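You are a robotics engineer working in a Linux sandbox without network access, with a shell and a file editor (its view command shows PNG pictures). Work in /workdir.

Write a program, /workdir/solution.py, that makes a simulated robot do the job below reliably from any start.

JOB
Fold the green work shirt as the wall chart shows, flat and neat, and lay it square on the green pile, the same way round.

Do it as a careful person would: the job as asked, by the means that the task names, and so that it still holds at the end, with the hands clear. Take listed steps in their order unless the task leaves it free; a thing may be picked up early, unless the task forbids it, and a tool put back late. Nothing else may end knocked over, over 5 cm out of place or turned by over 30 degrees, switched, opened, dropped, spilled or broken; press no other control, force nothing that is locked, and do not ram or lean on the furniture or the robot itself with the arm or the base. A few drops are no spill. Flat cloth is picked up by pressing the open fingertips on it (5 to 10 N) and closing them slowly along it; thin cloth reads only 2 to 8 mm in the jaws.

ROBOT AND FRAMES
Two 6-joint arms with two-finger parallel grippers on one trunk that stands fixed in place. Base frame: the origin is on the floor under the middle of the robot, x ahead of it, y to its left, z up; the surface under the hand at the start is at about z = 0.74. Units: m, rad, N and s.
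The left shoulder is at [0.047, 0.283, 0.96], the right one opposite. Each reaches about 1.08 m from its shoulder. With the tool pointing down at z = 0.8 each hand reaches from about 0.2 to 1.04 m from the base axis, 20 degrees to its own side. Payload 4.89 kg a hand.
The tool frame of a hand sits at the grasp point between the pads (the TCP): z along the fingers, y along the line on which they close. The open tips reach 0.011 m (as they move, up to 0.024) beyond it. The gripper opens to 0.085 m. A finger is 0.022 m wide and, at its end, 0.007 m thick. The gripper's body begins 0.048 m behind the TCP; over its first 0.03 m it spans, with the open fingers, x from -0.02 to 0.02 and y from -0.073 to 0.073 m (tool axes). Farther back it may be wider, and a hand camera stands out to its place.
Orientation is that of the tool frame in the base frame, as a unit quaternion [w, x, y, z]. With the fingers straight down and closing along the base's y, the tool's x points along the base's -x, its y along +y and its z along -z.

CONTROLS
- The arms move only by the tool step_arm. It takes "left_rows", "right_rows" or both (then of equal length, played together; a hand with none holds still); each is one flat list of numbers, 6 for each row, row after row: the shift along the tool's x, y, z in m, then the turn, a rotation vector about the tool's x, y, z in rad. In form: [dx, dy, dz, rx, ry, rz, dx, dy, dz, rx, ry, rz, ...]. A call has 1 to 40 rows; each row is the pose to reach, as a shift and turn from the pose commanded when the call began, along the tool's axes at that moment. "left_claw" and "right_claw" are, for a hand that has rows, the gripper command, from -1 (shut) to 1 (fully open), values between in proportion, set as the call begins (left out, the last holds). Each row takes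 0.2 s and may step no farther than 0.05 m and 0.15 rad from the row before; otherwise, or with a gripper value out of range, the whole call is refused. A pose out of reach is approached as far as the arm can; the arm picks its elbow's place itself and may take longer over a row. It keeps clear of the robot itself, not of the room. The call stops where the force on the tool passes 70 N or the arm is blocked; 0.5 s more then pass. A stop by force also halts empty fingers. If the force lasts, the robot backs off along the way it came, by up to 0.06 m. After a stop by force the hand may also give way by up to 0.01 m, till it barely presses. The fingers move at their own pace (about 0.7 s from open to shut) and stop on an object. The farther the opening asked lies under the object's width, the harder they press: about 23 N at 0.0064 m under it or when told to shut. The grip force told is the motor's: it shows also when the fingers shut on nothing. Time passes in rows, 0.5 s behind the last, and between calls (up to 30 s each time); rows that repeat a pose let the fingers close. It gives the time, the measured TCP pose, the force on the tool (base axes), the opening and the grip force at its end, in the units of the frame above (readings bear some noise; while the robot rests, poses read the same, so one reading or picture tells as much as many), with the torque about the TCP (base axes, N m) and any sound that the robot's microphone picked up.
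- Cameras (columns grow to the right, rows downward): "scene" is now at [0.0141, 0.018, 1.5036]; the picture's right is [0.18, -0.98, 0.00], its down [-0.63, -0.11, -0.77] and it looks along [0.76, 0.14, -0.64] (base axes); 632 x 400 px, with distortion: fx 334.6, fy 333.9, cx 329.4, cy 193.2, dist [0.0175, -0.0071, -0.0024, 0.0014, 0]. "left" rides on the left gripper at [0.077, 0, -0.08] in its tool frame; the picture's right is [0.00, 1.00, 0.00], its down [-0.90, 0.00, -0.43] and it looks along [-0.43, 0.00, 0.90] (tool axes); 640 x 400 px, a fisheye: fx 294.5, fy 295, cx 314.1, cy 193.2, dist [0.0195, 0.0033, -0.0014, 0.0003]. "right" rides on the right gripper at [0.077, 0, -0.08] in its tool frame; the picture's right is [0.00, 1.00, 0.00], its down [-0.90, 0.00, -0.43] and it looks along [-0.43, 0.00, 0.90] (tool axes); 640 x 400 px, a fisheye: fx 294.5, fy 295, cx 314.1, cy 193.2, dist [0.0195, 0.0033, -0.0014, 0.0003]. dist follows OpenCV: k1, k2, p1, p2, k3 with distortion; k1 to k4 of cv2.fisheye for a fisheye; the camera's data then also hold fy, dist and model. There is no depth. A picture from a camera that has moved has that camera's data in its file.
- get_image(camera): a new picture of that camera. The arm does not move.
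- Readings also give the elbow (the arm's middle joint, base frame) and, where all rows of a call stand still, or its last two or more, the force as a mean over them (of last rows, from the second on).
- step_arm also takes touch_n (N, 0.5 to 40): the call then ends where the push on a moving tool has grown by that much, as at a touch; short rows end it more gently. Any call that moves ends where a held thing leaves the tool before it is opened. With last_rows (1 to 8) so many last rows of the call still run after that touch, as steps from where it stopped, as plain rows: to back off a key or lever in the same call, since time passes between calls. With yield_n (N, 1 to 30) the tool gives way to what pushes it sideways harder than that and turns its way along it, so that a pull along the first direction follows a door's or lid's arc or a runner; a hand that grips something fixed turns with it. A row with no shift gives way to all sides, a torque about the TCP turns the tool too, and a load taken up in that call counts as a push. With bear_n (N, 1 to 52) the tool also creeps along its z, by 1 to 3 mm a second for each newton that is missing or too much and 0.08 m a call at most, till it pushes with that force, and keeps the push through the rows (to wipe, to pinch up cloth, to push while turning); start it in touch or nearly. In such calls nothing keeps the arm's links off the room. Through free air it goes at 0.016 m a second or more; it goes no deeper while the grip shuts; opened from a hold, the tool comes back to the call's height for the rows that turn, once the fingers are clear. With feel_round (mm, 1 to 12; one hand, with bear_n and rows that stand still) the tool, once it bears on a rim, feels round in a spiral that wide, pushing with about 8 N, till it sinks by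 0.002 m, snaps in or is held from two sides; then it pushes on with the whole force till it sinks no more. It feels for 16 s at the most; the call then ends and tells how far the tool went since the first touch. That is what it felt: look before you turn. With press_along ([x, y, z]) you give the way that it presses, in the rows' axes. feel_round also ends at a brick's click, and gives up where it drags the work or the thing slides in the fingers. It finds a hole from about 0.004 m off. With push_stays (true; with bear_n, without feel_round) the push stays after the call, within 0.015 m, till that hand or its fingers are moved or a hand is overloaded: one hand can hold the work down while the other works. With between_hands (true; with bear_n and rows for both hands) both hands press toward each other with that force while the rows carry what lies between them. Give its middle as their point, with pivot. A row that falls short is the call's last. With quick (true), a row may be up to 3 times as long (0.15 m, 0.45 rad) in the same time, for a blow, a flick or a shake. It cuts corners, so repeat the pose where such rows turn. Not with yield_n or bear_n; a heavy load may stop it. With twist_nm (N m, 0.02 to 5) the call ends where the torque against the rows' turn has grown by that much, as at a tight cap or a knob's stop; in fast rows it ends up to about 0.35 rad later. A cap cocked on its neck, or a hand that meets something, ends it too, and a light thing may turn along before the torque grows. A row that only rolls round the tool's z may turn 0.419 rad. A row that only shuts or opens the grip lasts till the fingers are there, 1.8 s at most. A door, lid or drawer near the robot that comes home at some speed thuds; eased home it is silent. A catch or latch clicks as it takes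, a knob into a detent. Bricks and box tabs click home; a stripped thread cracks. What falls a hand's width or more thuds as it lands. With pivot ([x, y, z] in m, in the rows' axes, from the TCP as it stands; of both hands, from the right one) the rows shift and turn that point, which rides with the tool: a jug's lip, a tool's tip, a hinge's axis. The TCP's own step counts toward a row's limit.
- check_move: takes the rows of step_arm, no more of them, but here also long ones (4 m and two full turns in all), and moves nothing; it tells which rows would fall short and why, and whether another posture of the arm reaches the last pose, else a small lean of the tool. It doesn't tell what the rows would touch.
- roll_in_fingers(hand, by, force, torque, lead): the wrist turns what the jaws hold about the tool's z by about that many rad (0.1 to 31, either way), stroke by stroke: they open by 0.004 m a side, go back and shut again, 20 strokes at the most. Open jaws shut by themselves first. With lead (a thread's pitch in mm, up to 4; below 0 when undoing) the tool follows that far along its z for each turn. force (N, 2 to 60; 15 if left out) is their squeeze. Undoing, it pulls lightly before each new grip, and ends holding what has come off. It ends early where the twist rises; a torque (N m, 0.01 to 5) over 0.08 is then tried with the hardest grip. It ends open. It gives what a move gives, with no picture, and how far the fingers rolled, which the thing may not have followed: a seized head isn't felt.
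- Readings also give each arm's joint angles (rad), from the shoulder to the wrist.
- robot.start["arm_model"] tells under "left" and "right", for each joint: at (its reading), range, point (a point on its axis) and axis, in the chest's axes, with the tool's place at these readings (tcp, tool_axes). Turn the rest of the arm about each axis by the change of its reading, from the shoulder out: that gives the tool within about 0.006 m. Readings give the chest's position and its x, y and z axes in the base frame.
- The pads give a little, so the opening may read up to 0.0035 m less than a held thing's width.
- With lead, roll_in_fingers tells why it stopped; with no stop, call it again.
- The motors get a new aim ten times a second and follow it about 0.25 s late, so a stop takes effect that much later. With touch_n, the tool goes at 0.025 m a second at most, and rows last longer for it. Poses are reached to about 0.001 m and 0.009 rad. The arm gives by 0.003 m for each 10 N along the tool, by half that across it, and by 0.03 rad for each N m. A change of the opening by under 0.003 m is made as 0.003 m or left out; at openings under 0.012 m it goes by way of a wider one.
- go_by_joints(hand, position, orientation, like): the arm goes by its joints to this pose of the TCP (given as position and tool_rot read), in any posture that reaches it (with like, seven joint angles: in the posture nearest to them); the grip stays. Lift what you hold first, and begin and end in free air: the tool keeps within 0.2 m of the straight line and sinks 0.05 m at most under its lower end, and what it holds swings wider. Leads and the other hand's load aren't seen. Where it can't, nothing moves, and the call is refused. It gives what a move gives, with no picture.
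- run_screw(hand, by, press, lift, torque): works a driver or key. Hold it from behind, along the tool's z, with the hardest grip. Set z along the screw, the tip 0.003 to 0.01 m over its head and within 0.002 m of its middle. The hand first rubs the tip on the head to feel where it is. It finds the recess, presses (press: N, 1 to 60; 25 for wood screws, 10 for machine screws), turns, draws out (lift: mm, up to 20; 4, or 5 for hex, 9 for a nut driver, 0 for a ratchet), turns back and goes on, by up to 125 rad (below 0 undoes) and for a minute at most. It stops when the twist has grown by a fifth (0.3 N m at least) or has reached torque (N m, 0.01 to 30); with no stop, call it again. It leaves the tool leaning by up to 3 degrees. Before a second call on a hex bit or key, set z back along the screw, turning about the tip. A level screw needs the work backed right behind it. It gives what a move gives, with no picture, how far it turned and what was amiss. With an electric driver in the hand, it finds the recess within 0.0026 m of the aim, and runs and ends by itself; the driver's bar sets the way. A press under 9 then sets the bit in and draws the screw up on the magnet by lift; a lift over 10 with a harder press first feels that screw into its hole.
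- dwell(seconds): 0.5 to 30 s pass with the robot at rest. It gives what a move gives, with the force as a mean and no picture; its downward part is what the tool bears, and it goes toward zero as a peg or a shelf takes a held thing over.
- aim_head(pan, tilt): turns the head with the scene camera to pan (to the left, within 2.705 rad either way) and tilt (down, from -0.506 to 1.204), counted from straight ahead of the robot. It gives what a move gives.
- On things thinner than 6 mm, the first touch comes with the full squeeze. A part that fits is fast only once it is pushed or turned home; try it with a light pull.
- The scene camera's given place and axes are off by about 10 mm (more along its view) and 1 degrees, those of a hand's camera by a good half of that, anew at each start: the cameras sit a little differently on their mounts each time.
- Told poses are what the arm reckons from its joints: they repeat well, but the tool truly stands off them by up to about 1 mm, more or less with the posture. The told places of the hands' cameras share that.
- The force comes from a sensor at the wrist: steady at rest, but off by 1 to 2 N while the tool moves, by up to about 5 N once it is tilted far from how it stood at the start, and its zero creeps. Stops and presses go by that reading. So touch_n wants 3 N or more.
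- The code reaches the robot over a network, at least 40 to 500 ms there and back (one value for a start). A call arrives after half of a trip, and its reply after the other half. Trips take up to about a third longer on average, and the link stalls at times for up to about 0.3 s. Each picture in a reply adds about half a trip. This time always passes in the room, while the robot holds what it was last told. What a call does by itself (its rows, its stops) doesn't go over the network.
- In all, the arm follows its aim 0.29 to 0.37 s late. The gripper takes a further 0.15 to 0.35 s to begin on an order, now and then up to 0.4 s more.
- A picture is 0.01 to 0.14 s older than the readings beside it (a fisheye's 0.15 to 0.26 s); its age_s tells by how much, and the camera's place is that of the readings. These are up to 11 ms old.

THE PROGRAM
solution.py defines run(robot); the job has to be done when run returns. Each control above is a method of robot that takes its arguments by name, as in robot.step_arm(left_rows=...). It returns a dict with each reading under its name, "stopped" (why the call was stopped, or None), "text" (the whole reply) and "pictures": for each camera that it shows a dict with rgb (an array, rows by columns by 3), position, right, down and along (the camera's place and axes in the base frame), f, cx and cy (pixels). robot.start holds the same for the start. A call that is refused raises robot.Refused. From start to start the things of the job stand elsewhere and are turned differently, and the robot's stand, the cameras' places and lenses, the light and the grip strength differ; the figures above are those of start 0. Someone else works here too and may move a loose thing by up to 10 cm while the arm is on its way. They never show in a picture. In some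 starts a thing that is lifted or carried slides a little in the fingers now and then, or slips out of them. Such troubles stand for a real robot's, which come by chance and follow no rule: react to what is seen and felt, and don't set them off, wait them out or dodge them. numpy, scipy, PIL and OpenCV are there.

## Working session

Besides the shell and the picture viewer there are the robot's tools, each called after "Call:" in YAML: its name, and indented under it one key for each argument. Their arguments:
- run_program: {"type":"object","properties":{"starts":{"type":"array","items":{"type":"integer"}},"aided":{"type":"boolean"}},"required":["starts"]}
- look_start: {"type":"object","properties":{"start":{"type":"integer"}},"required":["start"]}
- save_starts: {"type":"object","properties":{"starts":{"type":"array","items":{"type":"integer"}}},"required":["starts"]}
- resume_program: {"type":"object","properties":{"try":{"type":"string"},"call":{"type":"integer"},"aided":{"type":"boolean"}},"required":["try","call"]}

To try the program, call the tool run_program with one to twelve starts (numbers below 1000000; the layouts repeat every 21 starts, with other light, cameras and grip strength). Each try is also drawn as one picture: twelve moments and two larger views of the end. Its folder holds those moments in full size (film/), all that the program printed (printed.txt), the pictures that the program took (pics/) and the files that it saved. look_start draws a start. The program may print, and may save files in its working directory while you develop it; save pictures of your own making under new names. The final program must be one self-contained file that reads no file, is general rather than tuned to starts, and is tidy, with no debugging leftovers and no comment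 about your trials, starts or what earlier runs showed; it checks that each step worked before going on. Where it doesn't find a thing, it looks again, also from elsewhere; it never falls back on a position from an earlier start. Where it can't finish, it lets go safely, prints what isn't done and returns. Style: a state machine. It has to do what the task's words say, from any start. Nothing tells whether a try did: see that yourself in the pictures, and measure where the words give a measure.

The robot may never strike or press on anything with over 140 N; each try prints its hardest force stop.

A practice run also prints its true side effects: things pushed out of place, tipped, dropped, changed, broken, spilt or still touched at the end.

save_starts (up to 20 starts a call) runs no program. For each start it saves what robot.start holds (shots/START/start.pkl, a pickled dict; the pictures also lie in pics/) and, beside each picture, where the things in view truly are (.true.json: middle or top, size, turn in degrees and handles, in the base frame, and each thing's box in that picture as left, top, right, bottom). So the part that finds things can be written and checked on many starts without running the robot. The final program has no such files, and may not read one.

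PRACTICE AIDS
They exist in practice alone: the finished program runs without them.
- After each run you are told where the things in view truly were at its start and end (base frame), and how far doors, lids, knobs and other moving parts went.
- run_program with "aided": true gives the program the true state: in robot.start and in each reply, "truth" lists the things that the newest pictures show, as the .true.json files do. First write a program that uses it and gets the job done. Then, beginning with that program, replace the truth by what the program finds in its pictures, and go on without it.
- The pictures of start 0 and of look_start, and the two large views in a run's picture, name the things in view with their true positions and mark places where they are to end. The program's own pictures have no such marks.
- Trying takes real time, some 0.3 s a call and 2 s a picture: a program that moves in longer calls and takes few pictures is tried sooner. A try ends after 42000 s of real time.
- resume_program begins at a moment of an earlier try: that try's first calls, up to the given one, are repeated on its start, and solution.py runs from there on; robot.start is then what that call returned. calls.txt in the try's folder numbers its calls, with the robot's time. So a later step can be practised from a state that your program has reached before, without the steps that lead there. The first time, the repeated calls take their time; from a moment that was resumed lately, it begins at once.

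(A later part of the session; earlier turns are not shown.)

View /workdir/pics/a.png

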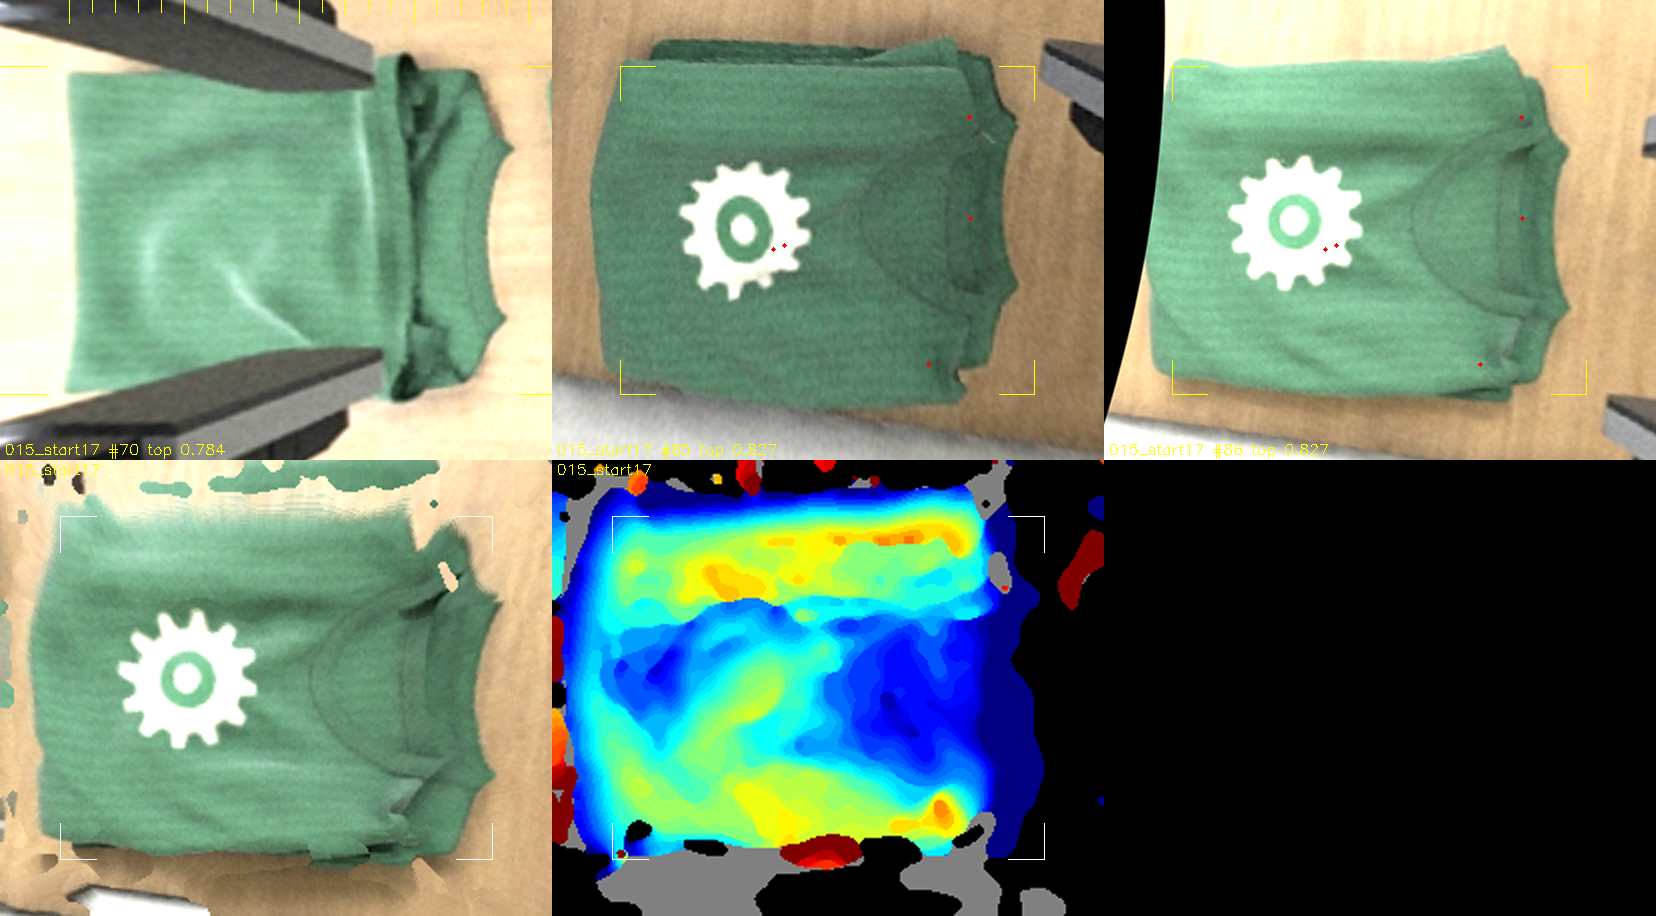

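```bash
cd /workdir && ls . src dev runs && wc -l src/* && cat build.sh
```

```text
.:
build.sh
built.py
dev
pics
runs
shots
sim
solution.py
src
start0

dev:
base0.py
c1.py
c2.py
chk_pile.py
e1.py
e2.py
e3.py
fake0.py
fin.py
g1.py
hang.py
hm.py
kin0.py
lg.py
mkdebug.py
mont.py
o1.py
ov.py
pm.py
reach9.py
rv.py
short.py
short2.py
src_007
src_008
stage.py
t.py
tr.py
tv.py
util.py
v1.py
v2.py
v3.py
vis0.py

runs:
003_start0
004_start13
004_start15
004_start3
005_start0
005_start10
005_start13
005_start14
005_start15
005_start16
005_start19
005_start3
005_start4
005_start5
005_start6
005_start7
006_start0
006_start1
006_start12
006_start13
006_start17
006_start18
006_start19
006_start20
006_start3
006_start4
006_start5
006_start8
007_start0
007_start1
007_start12
007_start13
007_start17
007_start18
007_start19
007_start20
007_start3
007_start4
007_start5
007_start8
008_start0
008_start17
008_start18
008_start19
008_start5
008_start9
009_start17
010_start17
011_start17
012_start17
013_start17
014_start17
015_start17

src:
extra.py
s1_geom.py
s2_vision.py
s3_motion.py
s4_states.py
s9_debug.py
variants.py
    0 src/extra.py
  167 src/s1_geom.py
  369 src/s2_vision.py
  249 src/s3_motion.py
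  627 src/s4_states.py
  219 src/s9_debug.py
    2 src/variants.py
 1633 total
#!/bin/bash
# build.sh [debug [run state key=value...]|final]
cd /workdir; cat src/s1_geom.py src/s2_vision.py src/s3_motion.py src/s4_states.py > /workdir/built.py
if [ "$1" = debug ]; then shift; python dev/mkdebug.py "$@"; elif [ "$1" = final ]; then cp built.py solution.py; fi
```

```bash
cd /workdir && cat src/s1*.py src/s2*.py
```

```text
"""Fold the green work shirt as the wall chart shows and lay it square on the green pile."""
import itertools

import cv2
import numpy as np
from scipy.optimize import least_squares
from scipy.spatial.transform import Rotation

LEFT, RIGHT = 'left', 'right'
HANDS = (LEFT, RIGHT)
SIDE = {LEFT: 1.0, RIGHT: -1.0}
OTHER = {LEFT: RIGHT, RIGHT: LEFT}
TABLE = 0.74

# The shirt, measured from its hem and its middle line, and its folded size.
PRINT_AT, COLLAR_AT = 0.479, 0.665
FOLDED_WIDTH, FOLDED_LENGTH, COLLAR_TO_FOLD = 0.286, 0.36, 0.08


class Trouble(Exception):
    """A move or a grip did not come out as it should."""


class Missed(Trouble):
    """A pinch caught too little of the cloth."""


class Unlike(Exception):
    """The shirt does not lie as the next step needs it."""


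def expect(condition, otherwise):
    if not condition:
        raise Unlike(otherwise)


# ---------------------------------------------------------------- geometry

def vec(*values):
    return np.array(values, float)


def norm(v):
    return float(np.linalg.norm(v))


def unit(v):
    return np.asarray(v, float) / (norm(v) + 1e-12)


def heading(angle):
    return vec(np.cos(angle), np.sin(angle))


def angle_of(v):
    return float(np.arctan2(v[1], v[0]))


def left_of(v):
    return vec(-v[1], v[0])


def wrap(angle, period=2 * np.pi):
    return (angle + period / 2) % period - period / 2


def above(xy, height):
    """The point that lies a given height over a place on the table."""
    return vec(xy[0], xy[1], TABLE + height)


def turn(rotation_vector):
    return Rotation.from_rotvec(rotation_vector).as_matrix()


def turn_between(a, b):
    return Rotation.from_matrix(a.T @ b).as_rotvec()


def tool_frame(yaw, lean=(0.0, 0.0)):
    """Fingers down, turned by yaw, then leant so that they point along the level vector lean (rad)."""
    lean = np.asarray(lean, float)
    axis = np.stack([lean[..., 1], -lean[..., 0], 0 * lean[..., 0]], -1)
    c, s = np.cos(yaw), np.sin(yaw)
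    return turn(axis) @ np.array([[-c, -s, 0], [-s, c, 0], [0, 0, -1]])


# ---------------------------------------------------------------- the arms

UPPER_ARM, FOREARM, WRIST, TOOL, WRIST_OFFSET = 0.425, 0.392, 0.100, 0.242, 0.134
FINGERTIP = 0.023
STRETCH = 0.806
BALL_RADII = vec(0.075, 0.075, 0.06, 0.06, 0.065, 0.065, 0.05, 0.045, 0.045, 0.05, 0.05, 0.05, 0.05,
                 0.05, 0.045, 0.042, 0.04, 0.024, 0.024, 0.027, 0.012)


def arm_base(hand):
    return vec(0.06, 0.42 * SIDE[hand], 0.96)


def span(hand, point):
    """Level distance of a point from the arm's base."""
    return norm(np.asarray(point)[:2] - arm_base(hand)[:2])


def farthest_x(hand, y, radius):
    """The largest x at this y that lies within a radius of the arm's base."""
    base = arm_base(hand)
    return base[0] + np.sqrt(max(radius ** 2 - (y - base[1]) ** 2, 0.0))


def arm_shape(hand, tip, frames):
    """For several tool frames at one fingertip place: balls that cover the arm, its stretch and two wrist angles."""
    s, base, up = SIDE[hand], arm_base(hand), vec(0, 0, 1)
    x, y, z = frames[:, :, 0], frames[:, :, 1], frames[:, :, 2]
    position = tip - FINGERTIP * z
    hub = position - TOOL * z
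    w = hub - base
    r = np.sqrt(np.maximum(w[:, 0] ** 2 + w[:, 1] ** 2 - WRIST_OFFSET ** 2, 1e-6))
    azimuth = np.arctan2(w[:, 1], w[:, 0]) + s * np.arctan2(WRIST_OFFSET, r)
    out = np.stack([np.cos(azimuth), np.sin(azimuth), 0 * r], 1)
    inner = s * np.stack([out[:, 1], -out[:, 0], 0 * r], 1)
    pitch = np.arctan2((z * out).sum(1), -z[:, 2])
    link = out * np.cos(pitch)[:, None] + up * np.sin(pitch)[:, None]
    a, b = r - WRIST * np.cos(pitch), w[:, 2] - WRIST * np.sin(pitch)
    stretch = np.hypot(a, b)
    bend = np.arccos(np.clip((stretch ** 2 - UPPER_ARM ** 2 - FOREARM ** 2) / (2 * UPPER_ARM * FOREARM), -1, 1))
    lift = np.arctan2(a, b) - np.arctan2(FOREARM * np.sin(bend), UPPER_ARM + FOREARM * np.cos(bend))
    elbow = base + UPPER_ARM * (out * np.sin(lift)[:, None] + up * np.cos(lift)[:, None])
    knuckle = hub - WRIST * link
    wrist = knuckle - WRIST_OFFSET * inner
    sideways = (z * inner).sum(1)
    roll = np.arctan2(-(x * np.cross(z, link)).sum(1), -(x * link).sum(1))
    balls = [base + 0 * inner] + [base + 0.137 * inner + t * (elbow - base) for t in (0, 0.3, 0.65, 1)]
    balls += [elbow + t * (wrist - elbow) for t in (0, 0.25, 0.5, 0.75, 1)]
    balls += [(wrist + knuckle) / 2, knuckle, hub - 0.02 * z, hub + 0.04 * z]
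    balls += [position - d * z for d in (0.15, 0.11, 0.075)]
    balls += [position - 0.055 * z + d * y for d in (-0.04, 0.04)]
    balls += [position + 0.085 * x - 0.09 * z, position - 0.01 * z]
    return np.stack(balls, 1), stretch, sideways, roll


class Room:
    """The table's edges, the walls and the strip that is free to work on."""

    def __init__(self):
        self.front, self.back, self.wall = 0.0, 2.0, -2.0
        self.left, self.tall, self.pile = 2.0, 2.0, None

    def right(self):
        return float(self.pile.corners()[:, 1].max())

    def ground(self, point, margin=0.035):
        """Height over the table of what lies at or close to a place."""
        return self.pile.gear.height if self.pile.covers(point[:2], margin) else 0.0

    def clearance(self, points):
        """Distance of points from the table, what stands on it, the walls and the robot's own stand."""
        x, y, z = points[..., 0], points[..., 1], points[..., 2]
        floor = TABLE + 0.025 * (y > self.left - 0.02)
        if self.pile:
            floor = floor + self.pile.gear.height * self.pile.covers(points[..., :2], 0.02)
        sign = np.stack([self.tall - y, self.front + 0.4 - x, z - TABLE - 0.23])
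        stand = np.stack([x - 0.17, z - 0.8])
        return np.min([z - floor, self.back - x, y - self.wall, np.hypot(x, y) - 0.1,
                       np.linalg.norm(np.maximum(sign, 0), axis=0),
                       np.linalg.norm(np.maximum(stand, 0), axis=0)], axis=0)


# ---------------------------------------------------------------- seeing

CELL = 0.0025
UNSEEN, BARE, GREEN, PALE, THING = range(5)
CLOTH_HEIGHT = 0.005


def cells(low, high, cell=CELL):
    """A grid of places on the table; the first index runs along x."""
    ranges = (np.arange(a, b, cell, dtype='f4') for a, b in zip(low, high))
    return np.stack(np.meshgrid(*ranges, indexing='ij'), -1)


def disc(radius):
    return cv2.getStructuringElement(cv2.MORPH_ELLIPSE, (2 * radius + 1, 2 * radius + 1))


def opened(mask, radius):
    return cv2.morphologyEx(mask.astype('u1'), cv2.MORPH_OPEN, disc(radius)) > 0


def closed(mask, radius):
    return cv2.morphologyEx(mask.astype('u1'), cv2.MORPH_CLOSE, disc(radius)) > 0


def grown(mask, radius):
    return cv2.dilate(mask.astype('u1'), disc(radius)) > 0


def blobs(mask, least):
    """The connected parts of a mask that have at least so many cells, the largest first."""
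    _, labels, stats, _ = cv2.connectedComponentsWithStats(mask.astype('u1'))
    sizes = stats[1:, cv2.CC_STAT_AREA]
    return [labels == 1 + i for i in np.argsort(-sizes) if sizes[i] >= least]


def border(mask):
    """The cells along the outer border of a mask's largest part, in order."""
    contours, _ = cv2.findContours(mask.astype('u1'), cv2.RETR_EXTERNAL, cv2.CHAIN_APPROX_NONE)
    return max(contours, key=cv2.contourArea)[:, 0]


def filled(mask):
    return cv2.fillPoly(np.zeros(mask.shape, 'u1'), [border(mask)], 1) > 0


class Box:
    """A rectangle on the table: its middle, the way its length points, its size, and any print on it."""

    def __init__(self, middle, angle, length, width, gear=None):
        self.middle, self.angle, self.length, self.width = np.asarray(middle, float), angle, length, width
        self.gear = gear
        self.along = heading(angle)
        self.across = left_of(self.along)

    def at(self, along, across):
        return self.middle + along * self.along + across * self.across

    def local(self, points):
        return (points - self.middle) @ np.array([self.along, self.across]).T

    def covers(self, points, margin=0.0):
        local = abs(self.local(points))
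        return (local[..., 0] < self.length / 2 + margin) & (local[..., 1] < self.width / 2 + margin)

    def corners(self):
        return np.array([self.at(a * self.length / 2, b * self.width / 2) for a in (-1, 1) for b in (-1, 1)])

    def following(self, gear):
        """This box, moved as its print has moved."""
        angle = self.angle + gear.angle_near(self.gear.spin) - self.gear.spin
        middle = Box(gear.middle, angle, 0.0, 0.0).at(*-self.local(self.gear.middle))
        return Box(middle, angle, self.length, self.width, gear)


class View:
    """A picture whose pixels are sorted into bare wood, green cloth and pale print."""

    def __init__(self, camera, picture, mount, wood=None):
        self.camera, self.picture = camera, picture
        self.remount(mount)
        red, green, blue = cv2.split(np.log(cv2.GaussianBlur(picture['rgb'], (0, 0), 0.8).astype('f4') + 2))
        self.light, tint = green, np.dstack([red - green, green - blue, green])
        if wood is None:
            samples = self.sample(tint, cells((0.5, -0.4), (0.9, 0.2), 0.01), 0.0).reshape(-1, 3)
            wood = np.median(samples[(samples[:, 0] > 0) & (samples[:, 2] > 4)], axis=0)
        self.wood = wood
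        redder, yellower, lighter = cv2.split(tint - wood.astype('f4'))
        by_fingers = np.arange(len(green))[:, None] > picture['cy'] + 20
        self.kinds = np.select([(redder < -0.26) & (yellower > -0.25) & (green > 2.5),
                                (abs(redder - 0.035) < 0.105) & (abs(yellower - 0.03) < 0.25) & (lighter > -0.75),
                                (redder < -0.07) & (yellower > -0.42) & (lighter > -0.35),
                                by_fingers & (lighter < -0.5)],
                               [GREEN, BARE, PALE, UNSEEN], THING).astype('u1')
        self.kinds[(self.kinds == PALE) & grown(opened(self.kinds == BARE, 1), 2)] = THING

    def pose(self, mount):
        """The camera's place and axes, given by how much it is shifted and turned on its mount."""
        axes = np.array([self.picture[name] for name in ('right', 'down', 'along')])
        return self.picture['position'] + mount[:3] @ axes, turn(mount[3:]) @ axes

    def remount(self, mount):
        self.place, self.axes = self.pose(mount)

    def pixels(self, points):
        lens, k = self.picture, np.asarray(self.picture['dist'], 'f4')
        x, y, z = np.moveaxis((points - self.place.astype('f4')) @ self.axes.T.astype('f4'), -1, 0)
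        if lens['model'] == 'fisheye':
            r = np.sqrt(x * x + y * y) + 1e-9
            angle = np.arctan2(r, z)
            t, seen = angle * angle, angle < 1.05
            scale = angle * (1 + t * (k[0] + t * (k[1] + t * (k[2] + t * k[3])))) / r
            u, v = x * scale, y * scale
        else:
            x, y = x / np.maximum(z, 1e-3), y / np.maximum(z, 1e-3)
            t = x * x + y * y
            scale, seen = 1 + t * (k[0] + t * (k[1] + t * k[4])), (z > 0) & (t < 2.2)
            u = x * scale + 2 * k[2] * x * y + k[3] * (t + 2 * x * x)
            v = y * scale + 2 * k[3] * x * y + k[2] * (t + 2 * y * y)
        return (np.where(seen, u * lens['f'] + lens['cx'], -9).astype('f4'),
                np.where(seen, v * lens['fy'] + lens['cy'], -9).astype('f4'))

    def sample(self, image, grid, height):
        """What an image of this view shows at a grid's places, at a height over the table."""
        u, v = self.pixels(np.dstack([grid, np.full(grid.shape[:2], TABLE + height, 'f4')]))
        return cv2.remap(image, u, v, cv2.INTER_NEAREST if image.dtype == np.uint8 else cv2.INTER_LINEAR)

    def lifted(self, points, height, to):
        """Where the lines of sight to points at one height pass another height."""
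        over = self.place[2] - TABLE
        return self.place[:2] + (points - self.place[:2]) * ((over - to) / (over - height))

    def plan(self, grid, height):
        return self.sample(self.kinds, grid, height)


class Eyes:
    """Takes views, with what is known about each camera's mount and colour cast."""

    def __init__(self, robot):
        self.robot = robot
        self.mounts = {camera: np.zeros(6) for camera in robot.start['pictures']}
        self.first = {camera: View(camera, picture, self.mounts[camera])
                      for camera, picture in robot.start['pictures'].items()}

    def view(self, camera):
        picture = self.robot.get_image(camera=camera)['pictures'][camera]
        return View(camera, picture, self.mounts[camera], self.first[camera].wood)


def grain(view, grid):
    """The wood's grain as a view shows it, and where it shows any."""
    steep = np.linalg.norm(grid - view.place[:2], axis=2) < 1.25 * (view.place[2] - TABLE)
    valid = (~grown(~closed(view.plan(grid, 0.0) == BARE, 1), 4) & steep).astype('f4')
    light = view.sample(view.light, grid, 0.0) * valid

    def mean(sigma):
        return cv2.GaussianBlur(light, (0, 0), sigma) / (cv2.GaussianBlur(valid, (0, 0), sigma) + 1e-6)
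    return np.clip(mean(1.0) - mean(5.0), -0.03, 0.03) * valid, valid


def grain_matches(first, second, reach, half=24):
    """Patches of grain that two views share: (cell, shift in cells, weight matrix) for each."""
    (a, a_valid), (b, b_valid) = first, second
    shared = cv2.blur(a_valid * b_valid, (2 * half, 2 * half))
    rim = half + reach
    for i, j in itertools.product(range(rim, a.shape[0] - rim, 28), range(rim, a.shape[1] - rim, 28)):
        if shared[i, j] < 0.85:
            continue
        score = cv2.matchTemplate(b[i - rim:i + rim, j - rim:j + rim], a[i - half:i + half, j - half:j + half],
                                  cv2.TM_CCOEFF_NORMED)
        p, q = np.unravel_index(score.argmax(), score.shape)
        if score[p, q] < 0.45 or min(p, q) < 1 or max(p, q) > 2 * reach - 1:
            continue
        s = score[p - 1:p + 2, q - 1:q + 2].astype(float)
        mixed = (s[0, 2] + s[2, 0] - s[0, 0] - s[2, 2]) / 4
        bend = np.array([[2 * s[1, 1] - s[0, 1] - s[2, 1], mixed], [mixed, 2 * s[1, 1] - s[1, 0] - s[1, 2]]])
        if np.linalg.eigvalsh(bend)[0] > 0.003:
            offset = np.linalg.solve(bend, [(s[2, 1] - s[0, 1]) / 2, (s[1, 2] - s[1, 0]) / 2])
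            yield (i, j), vec(p, q) - reach + offset, np.linalg.cholesky(bend / (1.1 - s[1, 1])).T


def calibrate(views, mounts):
    """Find how the hand cameras really sit, so that all views agree about the wood's grain."""
    grid = cells((0.15, -0.9), (1.25, 0.65))
    spread = np.tile(np.repeat([0.004, 0.007], 3), 2)
    for reach in (9, 4):
        grains = [grain(view, grid) for view in views]
        matches = [(m, n, grid[cell], grid[cell] + shift * CELL, weight)
                   for m, n in itertools.combinations(range(len(views)), 2)
                   for cell, shift, weight in grain_matches(grains[m], grains[n], reach)]
        if len(matches) < 10:
            return False
        m, n, here, there, weights = (np.array(column) for column in zip(*matches))
        rays = [np.array([views[v].axes @ (above(p, 0.0) - views[v].place) for v, p in zip(which, points)])
                for which, points in ((m, here), (n, there))]

        def misfit(guess):
            trial = dict(zip(HANDS, (guess * spread).reshape(2, 6)))
            places, axes = (np.array(column) for column in zip(*(v.pose(trial[v.camera]) for v in views)))
            hits = []
            for which, ray in zip((m, n), rays):
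                way = np.einsum('ni,nij->nj', ray, axes[which])
                hits.append(places[which, :2] + way[:, :2] * (TABLE - places[which, 2:]) / way[:, 2:])
            return np.r_[np.einsum('nij,nj->ni', weights, (hits[0] - hits[1]) / CELL).ravel() * 2, guess * 0.5]
        guess = np.concatenate([mounts[hand] for hand in HANDS]) / spread
        for loss in ('soft_l1', 'cauchy'):
            guess = least_squares(misfit, guess, loss=loss, max_nfev=25).x
        mounts.update(zip(HANDS, (guess * spread).reshape(2, 6)))
        for view in views:
            view.remount(mounts[view.camera])
    return True


def find_room(views, room):
    """Fill in the table's edges from where bare wood is seen."""
    grid = cells((0.05, -1.3), (1.45, 0.9), 0.005)
    bare = blobs(opened(np.any([view.plan(grid, 0.0) == BARE for view in views], axis=0), 1), 4000)
    if not bare:
        return False
    x, y = grid[:, 0, 0], grid[0, :, 1]
    rows, columns = x[bare[0].sum(1) > 50], y[bare[0].sum(0) > 12]
    room.front, room.back, room.wall = float(rows[0]), float(rows[-1]) - 0.01, float(columns[0]) + 0.02
    return True


def find_clutter(views, room):
    """Fill in where the other things on the table begin, left of the pile."""
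    grid = cells((room.front + 0.025, room.right() + 0.3), (room.front + 0.66, room.right() + 1.1), 0.005)
    plans = np.array([view.plan(grid, 0.003) for view in views])
    bare = opened((plans == BARE).any(0), 1)
    cloth = grown(opened((plans == GREEN).any(0) & ~bare, 2), 6)
    things = blobs(opened(((plans >= PALE).sum(0) >= 2) & ~bare & ~cloth, 1), 10)
    points = np.vstack([grid[thing] for thing in things] + [grid[-1, -1]])
    room.left = float(points[:, 1].min())
    room.tall = max(float(points[points[:, 0] > room.front + 0.42, 1].min()) - 0.02, room.left)


class Print:
    """The gear on a shirt's chest: its middle, its height, and its turn (to within a tooth) if it lies whole."""

    TEETH, FIRST_TOOTH, AREA = 12, -0.166, 0.0085

    def __init__(self, middle, height, spin):
        self.middle, self.height, self.spin = middle, height, spin

    def angle_near(self, angle):
        return angle + wrap(self.spin - angle, 2 * np.pi / self.TEETH)


def prints_in(view, grid, height, allowed):
    """Pale patches amid green in one view: (merit, middle, gear phase or None) for each."""
    plan = view.plan(grid, height)
    found = []
    for patch in blobs(closed(opened(plan == PALE, 1), 3), 40)[:8]:
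        shape = filled(patch)
        middle, area = grid[shape].mean(0), shape.sum() * CELL ** 2
        amid = (plan[grown(shape, 5) & ~grown(shape, 2)] == GREEN).mean()
        if area < 1.6 * Print.AREA and amid > 0.3 and allowed(middle):
            spokes = grid[grown(shape, 2) & (plan == PALE)] - middle
            phase = np.exp(1j * Print.TEETH * np.arctan2(spokes[:, 1], spokes[:, 0])).mean()
            whole = amid > 0.9 and area > 0.65 * Print.AREA and abs(phase) > 0.03
            found.append((area * amid ** 2 * (1 + 3 * whole), middle, phase if whole else None))
    return found


def find_print(views, grid, height, allowed=lambda middle: True):
    """The best print on a grid, located by all the views that show it; None if there is none."""
    seen = [(max(found, key=lambda f: f[0]), view) for view in views
            for found in [prints_in(view, grid, height, allowed)] if found]
    if not seen:
        return None
    (top, anchor, phase), _ = max(seen, key=lambda s: s[0][0])
    seen = [(f, view) for f, view in seen if f[0] > 0.3 * top and norm(f[1] - anchor) < 0.1]
    weights = np.array([f[0] / top for f, _ in seen])[:, None]

    def sightings(at):
        return np.array([view.lifted(f[1], height, at) for f, view in seen])

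    def middle(at):
        return (weights * sightings(at)).sum(0) / weights.sum()
    doubt = 0.012 if phase is None else 0.002
    at = min(np.arange(0.004, 0.15, 0.002),
             key=lambda h: (weights * (sightings(h) - middle(h)) ** 2).sum() / doubt ** 2 + ((h - height) / 0.02) ** 2)
    phases = [f[2] for f, _ in seen if f[2] is not None]
    spin = None if phase is None else np.angle(sum(phases)) / Print.TEETH - Print.FIRST_TOOTH
    return Print(middle(at), float(at), spin)


def footprint(views, grid, height):
    """Where a flat green thing of this height stands: no view sees wood at its foot or at its top."""
    plans = np.array([view.plan(grid, at) for view in views for at in (0.004, height - 0.004)])
    return opened((plans == GREEN).any(0) & ~(plans == BARE).any(0), 2)


def find_pile(views, grid):
    """The pile's top shirt as a box whose length points to the collar, with its print; None if unseen."""
    gear = find_print(views, grid, 0.04)
    if gear is None or gear.spin is None:
        return None
    grid = cells(gear.middle - 0.3, gear.middle + 0.3)
    stands = footprint(views, grid, gear.height) | (np.linalg.norm(grid - gear.middle, axis=2) < 0.09)

    def fit(box):
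        return stands[box.covers(grid, -0.015)].mean() - stands[box.covers(grid, 0.05) & ~box.covers(grid, 0.02)].mean()
    pile = max((Box(gear.middle + 0.027 * heading(angle), angle, FOLDED_LENGTH, FOLDED_WIDTH, gear)
                for angle in map(gear.angle_near, (-0.52, 0.0, 0.52))), key=fit)
    return pile if fit(pile) > 0.6 else None


class Shape:
    """The shirt's outline on the table, merged from several views, without what the pile covers or hides."""

    def __init__(self, views, room):
        pile, grid = room.pile, cells((room.front - 0.04, room.wall), (room.back, room.left + 0.25))
        plans = np.array([view.plan(grid, CLOTH_HEIGHT) for view in views])
        bare, on_pile = (plans == BARE).any(0), pile.covers(grid, 0.025)
        for plan, view in zip(plans, views):
            plan[on_pile | pile.covers(view.lifted(grid, CLOTH_HEIGHT, pile.gear.height), 0.015)] = UNSEEN
        green = opened((plans == GREEN).any(0) & ~bare, 1)
        pale = (plans == PALE).any(0) & ~bare & grown(green, 12) & (grid[..., 1] < room.left - 0.01)
        parts = blobs(opened(closed(green | pale, 2) & ~bare, 1), 1500)
        if not parts:
            raise Unlike('the shirt is not in sight')
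        mask = filled(max(parts, key=lambda part: (part & green).sum()))
        columns, rows = border(mask).T
        self.views, self.grid, self.mask, self.points = views, grid, mask, grid[mask].astype(float)
        self.outline = grid[rows, columns].astype(float)
        self.free = grown(bare, 4)[rows, columns] | (abs(self.outline[:, 0] - room.front) < 0.02)
        self.middle, self.area = self.points.mean(0), len(self.points) * CELL ** 2

    def covers(self, point):
        i, j = np.round((point - self.grid[0, 0]) / CELL).astype(int)
        return 0 <= i < self.mask.shape[0] and 0 <= j < self.mask.shape[1] and bool(self.mask[i, j])

    def find_print(self, height):
        grid = cells(self.points.min(0) - 0.08, self.points.max(0) + 0.08)
        return find_print(self.views, grid, height,
                          lambda middle: np.linalg.norm(self.points - middle, axis=1).min() < 0.02)

    def tip(self, score, reach=0.05):
        """The free outline point where a score is highest, and the way into the cloth from there."""
        values = np.where(self.free, score(self.outline), -np.inf)
        if not np.isfinite(values.max()):
            raise Unlike('no free edge of the shirt is in sight')
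        best = self.outline[values.argmax()]
        point = self.outline[(values > values.max() - 0.003) & (np.linalg.norm(self.outline - best, axis=1) < 0.03)].mean(0)
        return point, unit(self.points[np.linalg.norm(self.points - point, axis=1) < reach].mean(0) - point)

    def profile(self, origin, along, outward, low, high):
        """How far the cloth reaches outward from a line, centimetre by centimetre along it."""
        t, r = (self.outline - origin) @ along, (self.outline - origin) @ outward
        rows = []
        for at in np.arange(low, high, 0.01):
            near = np.flatnonzero(abs(t - at) < 0.005)
            if len(near) and self.free[near[r[near].argmax()]]:
                rows.append((at, r[near].max() + CELL / 2))
        return np.array(rows).reshape(-1, 2)

    def edge(self, origin, along, outward, low, high):
        """The straight line that fits such a profile: (its point abreast of the origin, its direction)."""
        t, r = self.profile(origin, along, outward, low, high).T
        if len(t) < 6:
            raise Unlike('an edge of the shirt is not in sight')
        i, j = np.triu_indices(len(t), len(t) // 3)
        slope = np.median((r[j] - r[i]) / (t[j] - t[i]))
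        return origin + outward * np.median(r - slope * t), unit(along + slope * outward)
```

```bash
cd /workdir && cat src/s3_motion.py
```

```text
# ---------------------------------------------------------------- motion

PINCH_OPENING, FULL_OPENING = 0.045, 0.085
CLOTH_STIFFNESS = 150.0
LEANS = np.array([(0.0, 0.0)] + [size * heading(a) for size in np.arange(0.12, 1.5, 0.12)
                                 for a in np.linspace(0, 2 * np.pi, 8 + 2 * int(size * 14), endpoint=False)])


class Aim:
    """Where the fingertips go, the hand's yaw, the lean wished for, and whether it must be kept along the jaws."""

    def __init__(self, position, yaw, lean=(0.0, 0.0), level=False):
        self.position, self.yaw, self.lean, self.level = np.asarray(position, float), yaw, vec(*lean), level

    def turned(self, angle):
        return Aim(self.position, self.yaw + angle, self.lean, self.level)

    def shifted(self, x, y, z):
        return Aim(self.position + [x, y, z], self.yaw, self.lean, self.level)


class Arms:
    """Plans and plays the moves of both arms, clear of the room and of each other.

    A stop is a dict with an Aim for each hand that moves. While a hand holds cloth, the half turns
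    chosen at its pinch are added to the yaw of its aims.
    """

    def __init__(self, robot, room):
        self.robot, self.room, self.state = robot, room, dict(robot.start)
        self.position, self.lean = {}, {}
        self.yaw, self.half_turns = dict.fromkeys(HANDS, 0.0), dict.fromkeys(HANDS, 0.0)
        self.shut, self.strokes, self.misses = set(), {}, 0
        for hand in HANDS:
            self.read_pose(hand, with_turn=True)

    def measured(self, hand):
        w, x, y, z = self.state[hand + '_tool_rot']
        frame = Rotation.from_quat([x, y, z, w]).as_matrix()
        return self.state[hand + '_position'] + FINGERTIP * frame[:, 2], frame

    def read_pose(self, hand, with_turn=False):
        self.position[hand], frame = self.measured(hand)
        if with_turn:
            lean = self.lean[hand] = unit(frame[:2, 2]) * np.arccos(np.clip(-frame[2, 2], -1, 1))
            self.yaw[hand] += wrap(angle_of(-(turn([-lean[1], lean[0], 0]) @ frame)[:, 0]) - self.yaw[hand])

    def frame(self, hand):
        return tool_frame(self.yaw[hand], self.lean[hand])

    def place(self, hand):
        return self.position[hand][:2]

    def height(self, hand):
        return self.position[hand][2] - TABLE

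    def here(self, hand):
        return Aim(self.position[hand], self.yaw[hand] - self.half_turns[hand], self.lean[hand])

    def holds(self, hand):
        return hand in self.shut and 0.0006 < self.state[hand + '_gripper_width'] < 0.03

    def balls(self, hand):
        return arm_shape(hand, self.position[hand], self.frame(hand)[None])[0][0]

    def best_lean(self, hand, aim, others=None, previous=None):
        """The lean that suits an aim best: (lean, the arm's balls, shortfall in m, cost)."""
        if aim.level:
            closing = left_of(heading(aim.yaw))
            leans = np.arange(-1.0, 1.01, 0.05)[:, None] * heading(aim.yaw) + (aim.lean @ closing) * closing
        else:
            leans = np.vstack([LEANS, aim.lean])
        balls, stretch, sideways, roll = arm_shape(hand, aim.position, tool_frame(aim.yaw, leans))
        gap = (self.room.clearance(balls[:, 2:-1]) - BALL_RADII[2:-1]).min(1)
        roll += 2 * np.pi * np.round((angle_of(aim.position - arm_base(hand)) - aim.yaw - roll) / (2 * np.pi))
        short = np.maximum(stretch - STRETCH, 0) * 3 + np.maximum(0.19 - stretch, 0) + np.maximum(-gap, 0)
        short += 0.2 * np.maximum(abs(sideways) - 0.88, 0) + 0.1 * np.maximum(abs(roll) - 2.98, 0)
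        crowding = np.maximum(0.015 - gap, 0)
        if others is not None:
            squares = (balls ** 2).sum(2)[:, :, None] + (others ** 2).sum(1) - 2 * balls @ others.T
            apart = (np.sqrt(np.maximum(squares, 0)) - BALL_RADII[:, None] - BALL_RADII).min((1, 2))
            short += np.maximum(0.015 - apart, 0)
            crowding += 0.5 * np.maximum(0.05 - apart, 0)
        cost = 200 * short + 12 * crowding + 8 * np.maximum(stretch - 0.78, 0) + ((leans - aim.lean) ** 2).sum(1)
        if previous is not None:
            cost += 0.3 * ((leans - previous) ** 2).sum(1)
        best = np.argmin(cost)
        return leans[best], balls[best], short[best], cost[best]

    def settle(self, stop, previous=None):
        """Leans for the hands at one stop: (leans, shortfall, cost)."""
        balls = {hand: None if hand in stop else self.balls(hand) for hand in HANDS}
        found = {}
        for hand in (list(stop) * 2)[:2 * len(stop) - 1]:
            found[hand] = self.best_lean(hand, stop[hand], balls[OTHER[hand]], previous and previous[hand])
            balls[hand] = found[hand][1]
        return ({hand: f[0] for hand, f in found.items()},
                sum(f[2] for f in found.values()), sum(f[3] for f in found.values()))

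    def choose_half_turns(self, stops):
        """Half a turn makes no difference to a pinch: (cost, shortfall at the pinch, half turns that suit best)."""
        choices, weights = [], vec(4.0, *[1.0] * (len(stops) - 1))
        for hand, first in stops[0].items():
            scored = []
            for extra in np.pi * np.arange(-3, 4):
                if abs(first.yaw + extra - angle_of(first.position - arm_base(hand))) < 3.3:
                    cost = weights @ [self.best_lean(hand, stop[hand].turned(extra))[3] for stop in stops]
                    scored.append((cost + 0.04 * abs(first.yaw + extra - self.yaw[hand]), extra))
            choices.append(sorted(scored)[:2])
        results = []
        for choice in itertools.product(*choices):
            extras = {**self.half_turns, **{hand: extra for hand, (_, extra) in zip(stops[0], choice)}}
            settled = [self.settle({hand: aim.turned(extras[hand]) for hand, aim in stop.items()}) for stop in stops]
            turning = sum(abs(aim.yaw + extras[hand] - self.yaw[hand]) for hand, aim in stops[0].items())
            results.append((weights @ [s[2] for s in settled] + 0.04 * turning, settled[0][1], extras))
        return min(results, key=lambda result: result[0])

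    def move(self, stops, speed=0.5, wait=0, rest=0, opening=None):
        """Take the hands through the stops together, with still rows before (wait) and after (rest)."""
        hands = list(stops[0])
        track = {hand: [(self.position[hand], self.yaw[hand], self.lean[hand])] * (1 + wait) for hand in hands}
        for stop in stops:
            stop = {hand: stop[hand].turned(self.half_turns[hand]) for hand in hands}
            begin = {hand: track[hand][-1] for hand in hands}
            legs = int(np.ceil(max(max(norm(stop[hand].position - begin[hand][0]) / 0.2,
                                       abs(stop[hand].yaw - begin[hand][1]), 0.01) for hand in hands)))
            for leg in range(1, legs + 1):
                t = leg / legs
                now = {hand: Aim(begin[hand][0] * (1 - t) + aim.position * t, begin[hand][1] * (1 - t) + aim.yaw * t,
                                 aim.lean * t, aim.level and leg == legs) for hand, aim in stop.items()}
                last = {hand: track[hand][-1] for hand in hands}
                leans = self.settle(now, {hand: last[hand][2] for hand in hands})[0]
                ends = {hand: (now[hand].position, now[hand].yaw, leans[hand]) for hand in hands}
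                rows = max(max(norm(ends[hand][0] - last[hand][0]) / (0.2 * speed),
                               np.hypot(ends[hand][1] - last[hand][1], norm(ends[hand][2] - last[hand][2])) / 0.33)
                           for hand in hands)
                rows = max(1, int(np.ceil(rows - 0.03)))
                for hand in hands:
                    track[hand] += [tuple(a + (b - a) * row / rows for a, b in zip(last[hand], ends[hand]))
                                    for row in range(1, rows + 1)]
        track = {hand: track[hand][1:] + track[hand][-1:] * rest for hand in hands}
        for first in range(0, len(track[hands[0]]), 40):
            self.play({hand: poses[first:first + 40] for hand, poses in track.items()}, opening)
        if rest:
            for hand in hands:
                self.read_pose(hand)

    def play(self, track, opening=None, **feel):
        """One call: rows for a track of poses. With a stop by feel, the hands must not turn in it."""
        call = dict(feel)
        for hand, poses in track.items():
            start = self.frame(hand)
            origin = self.position[hand] - FINGERTIP * start[:, 2]
            frames = [tool_frame(yaw, lean) for _, yaw, lean in poses]
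            rows = np.array([np.r_[start.T @ (pose[0] - FINGERTIP * frame[:, 2] - origin), turn_between(start, frame)]
                             for pose, frame in zip(poses, frames)])
            steps = np.diff(np.vstack([np.zeros(6), rows]), axis=0).reshape(-1, 2, 3)
            if (np.linalg.norm(steps, axis=2) > [0.049, 0.148]).any():
                call['quick'] = True
            call[hand + '_rows'] = rows.ravel().tolist()
            if hand in self.shut:
                call[hand + '_claw'] = -1.0
            elif opening:
                call[hand + '_claw'] = float(np.clip(opening / 0.0425 - 1, -1, 1))
        self.state.update(self.robot.step_arm(**call))
        trouble = None if feel else self.state['stopped']
        if trouble and 'left the tool' in trouble and not self.shut:
            for hand in track:
                self.read_pose(hand, with_turn=True)
            return self.move([{hand: Aim(*poses[-1]) for hand, poses in track.items()}], 0.3, opening=opening)
        for hand, poses in track.items():
            self.position[hand], self.yaw[hand], self.lean[hand] = poses[-1]
            if not feel and not trouble and norm(self.measured(hand)[0] - self.position[hand]) > 0.025:
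                trouble = f'the {hand} hand fell short of its aim'
        for hand in track:
            if feel or trouble:
                self.read_pose(hand, with_turn=bool(trouble))
        empty = [hand for hand in self.shut if not self.holds(hand) and not ('bear_n' in feel and hand in track)]
        if empty or trouble:
            raise Trouble(f'the {empty[0]} hand is empty' if empty else trouble)

    def within_reach(self, hand, aim):
        """The aim, turned a little if the hand cannot reach it as it is."""
        for twist in (0.0, 0.2, -0.2, 0.4, -0.4):
            if min(self.best_lean(hand, aim.turned(twist + extra))[2] for extra in np.pi * np.arange(-2, 3)) < 0.005:
                return aim.turned(twist)
        return aim

    def pinch(self, spots, later=(), opening=PINCH_OPENING):
        """Press the open fingertips on the cloth at these aims and shut them; later are the stops to come."""
        spots = {hand: self.within_reach(hand, aim) for hand, aim in spots.items()}
        _, short, half_turns = self.choose_half_turns([spots, *later])
        if short > 0.02:
            raise Unlike('the cloth is out of reach')
        self.half_turns = half_turns
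        self.move([{hand: aim.shifted(0, 0, rise) for hand, aim in spots.items()} for rise in (0.11, 0.03, 0.006, -0.002)],
                  speed=0.55, opening=opening)
        if min(self.state[hand + '_wrist_force'][2] for hand in spots) < 3.0:
            self.press(spots)
        self.shut.update(spots)
        self.press(spots)
        for hand in spots:
            if not 0.0018 < self.state[hand + '_gripper_width'] < 0.03:
                self.misses += 1
                raise Missed(f'the {hand} hand did not catch the cloth')
        self.misses = 0

    def press(self, hands):
        self.play({hand: [(self.position[hand], self.yaw[hand], self.lean[hand])] for hand in hands}, bear_n=6.5)

    def wipe(self, shift):
        """Both hands press lightly and move on by a shift."""
        self.play({hand: [(self.position[hand] + share * shift, self.yaw[hand], self.lean[hand])
                          for share in (0, 0, 0, 0.2, 0.4, 0.6, 0.8, 1, 1)] for hand in HANDS}, bear_n=6.5)

    def let_go(self, hands, then=()):
        """Open these hands, make the stroke that smooths what they held, lift them and go on to further stops."""
        self.shut.difference_update(hands)
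        self.half_turns.update(dict.fromkeys(hands, 0.0))
        strokes = {hand: self.strokes.pop(hand, -0.03 * self.frame(hand)[:, 2]) for hand in hands}
        clear = {hand: self.here(hand).shifted(*stroke[:3]) for hand, stroke in strokes.items()}
        for hand, stroke in strokes.items():
            if len(stroke) > 3:
                clear[hand].lean = clear[hand].lean * stroke[3]
        line = self.place(LEFT) - self.place(RIGHT)
        apart = unit(line) * np.clip(0.16 - norm(line) / 2, 0.0, 0.08)
        self.move([clear, {hand: aim.shifted(*(SIDE[hand] * apart), 0.09) for hand, aim in clear.items()}, *then],
                  wait=3, rest=2 * bool(then), opening=PINCH_OPENING)

    def tension(self):
        """The pull between the hands (N) and their distance."""
        line = self.position[LEFT] - self.position[RIGHT]
        forces = vec(*self.state['right_wrist_force']) - self.state['left_wrist_force']
        return float(forces @ unit(line)) / 2, norm(line)

    def stretch(self, most):
        """Part the hands till the cloth between them is taut; gives the distance at which it barely is."""
        for _ in range(3):
            pull, distance = self.tension()
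            if pull > 2.0 or distance > most - 0.004:
                break
            way = unit(self.position[LEFT] - self.position[RIGHT])
            steps = np.linspace(0, (most - distance) / 2, 6)[1:]
            self.play({hand: [(self.position[hand] + SIDE[hand] * step * way, self.yaw[hand], self.lean[hand])
                              for step in steps] for hand in HANDS}, touch_n=3.0)
        pull, distance = self.tension()
        return distance - max(pull - 1.2, 0.0) / CLOTH_STIFFNESS
```

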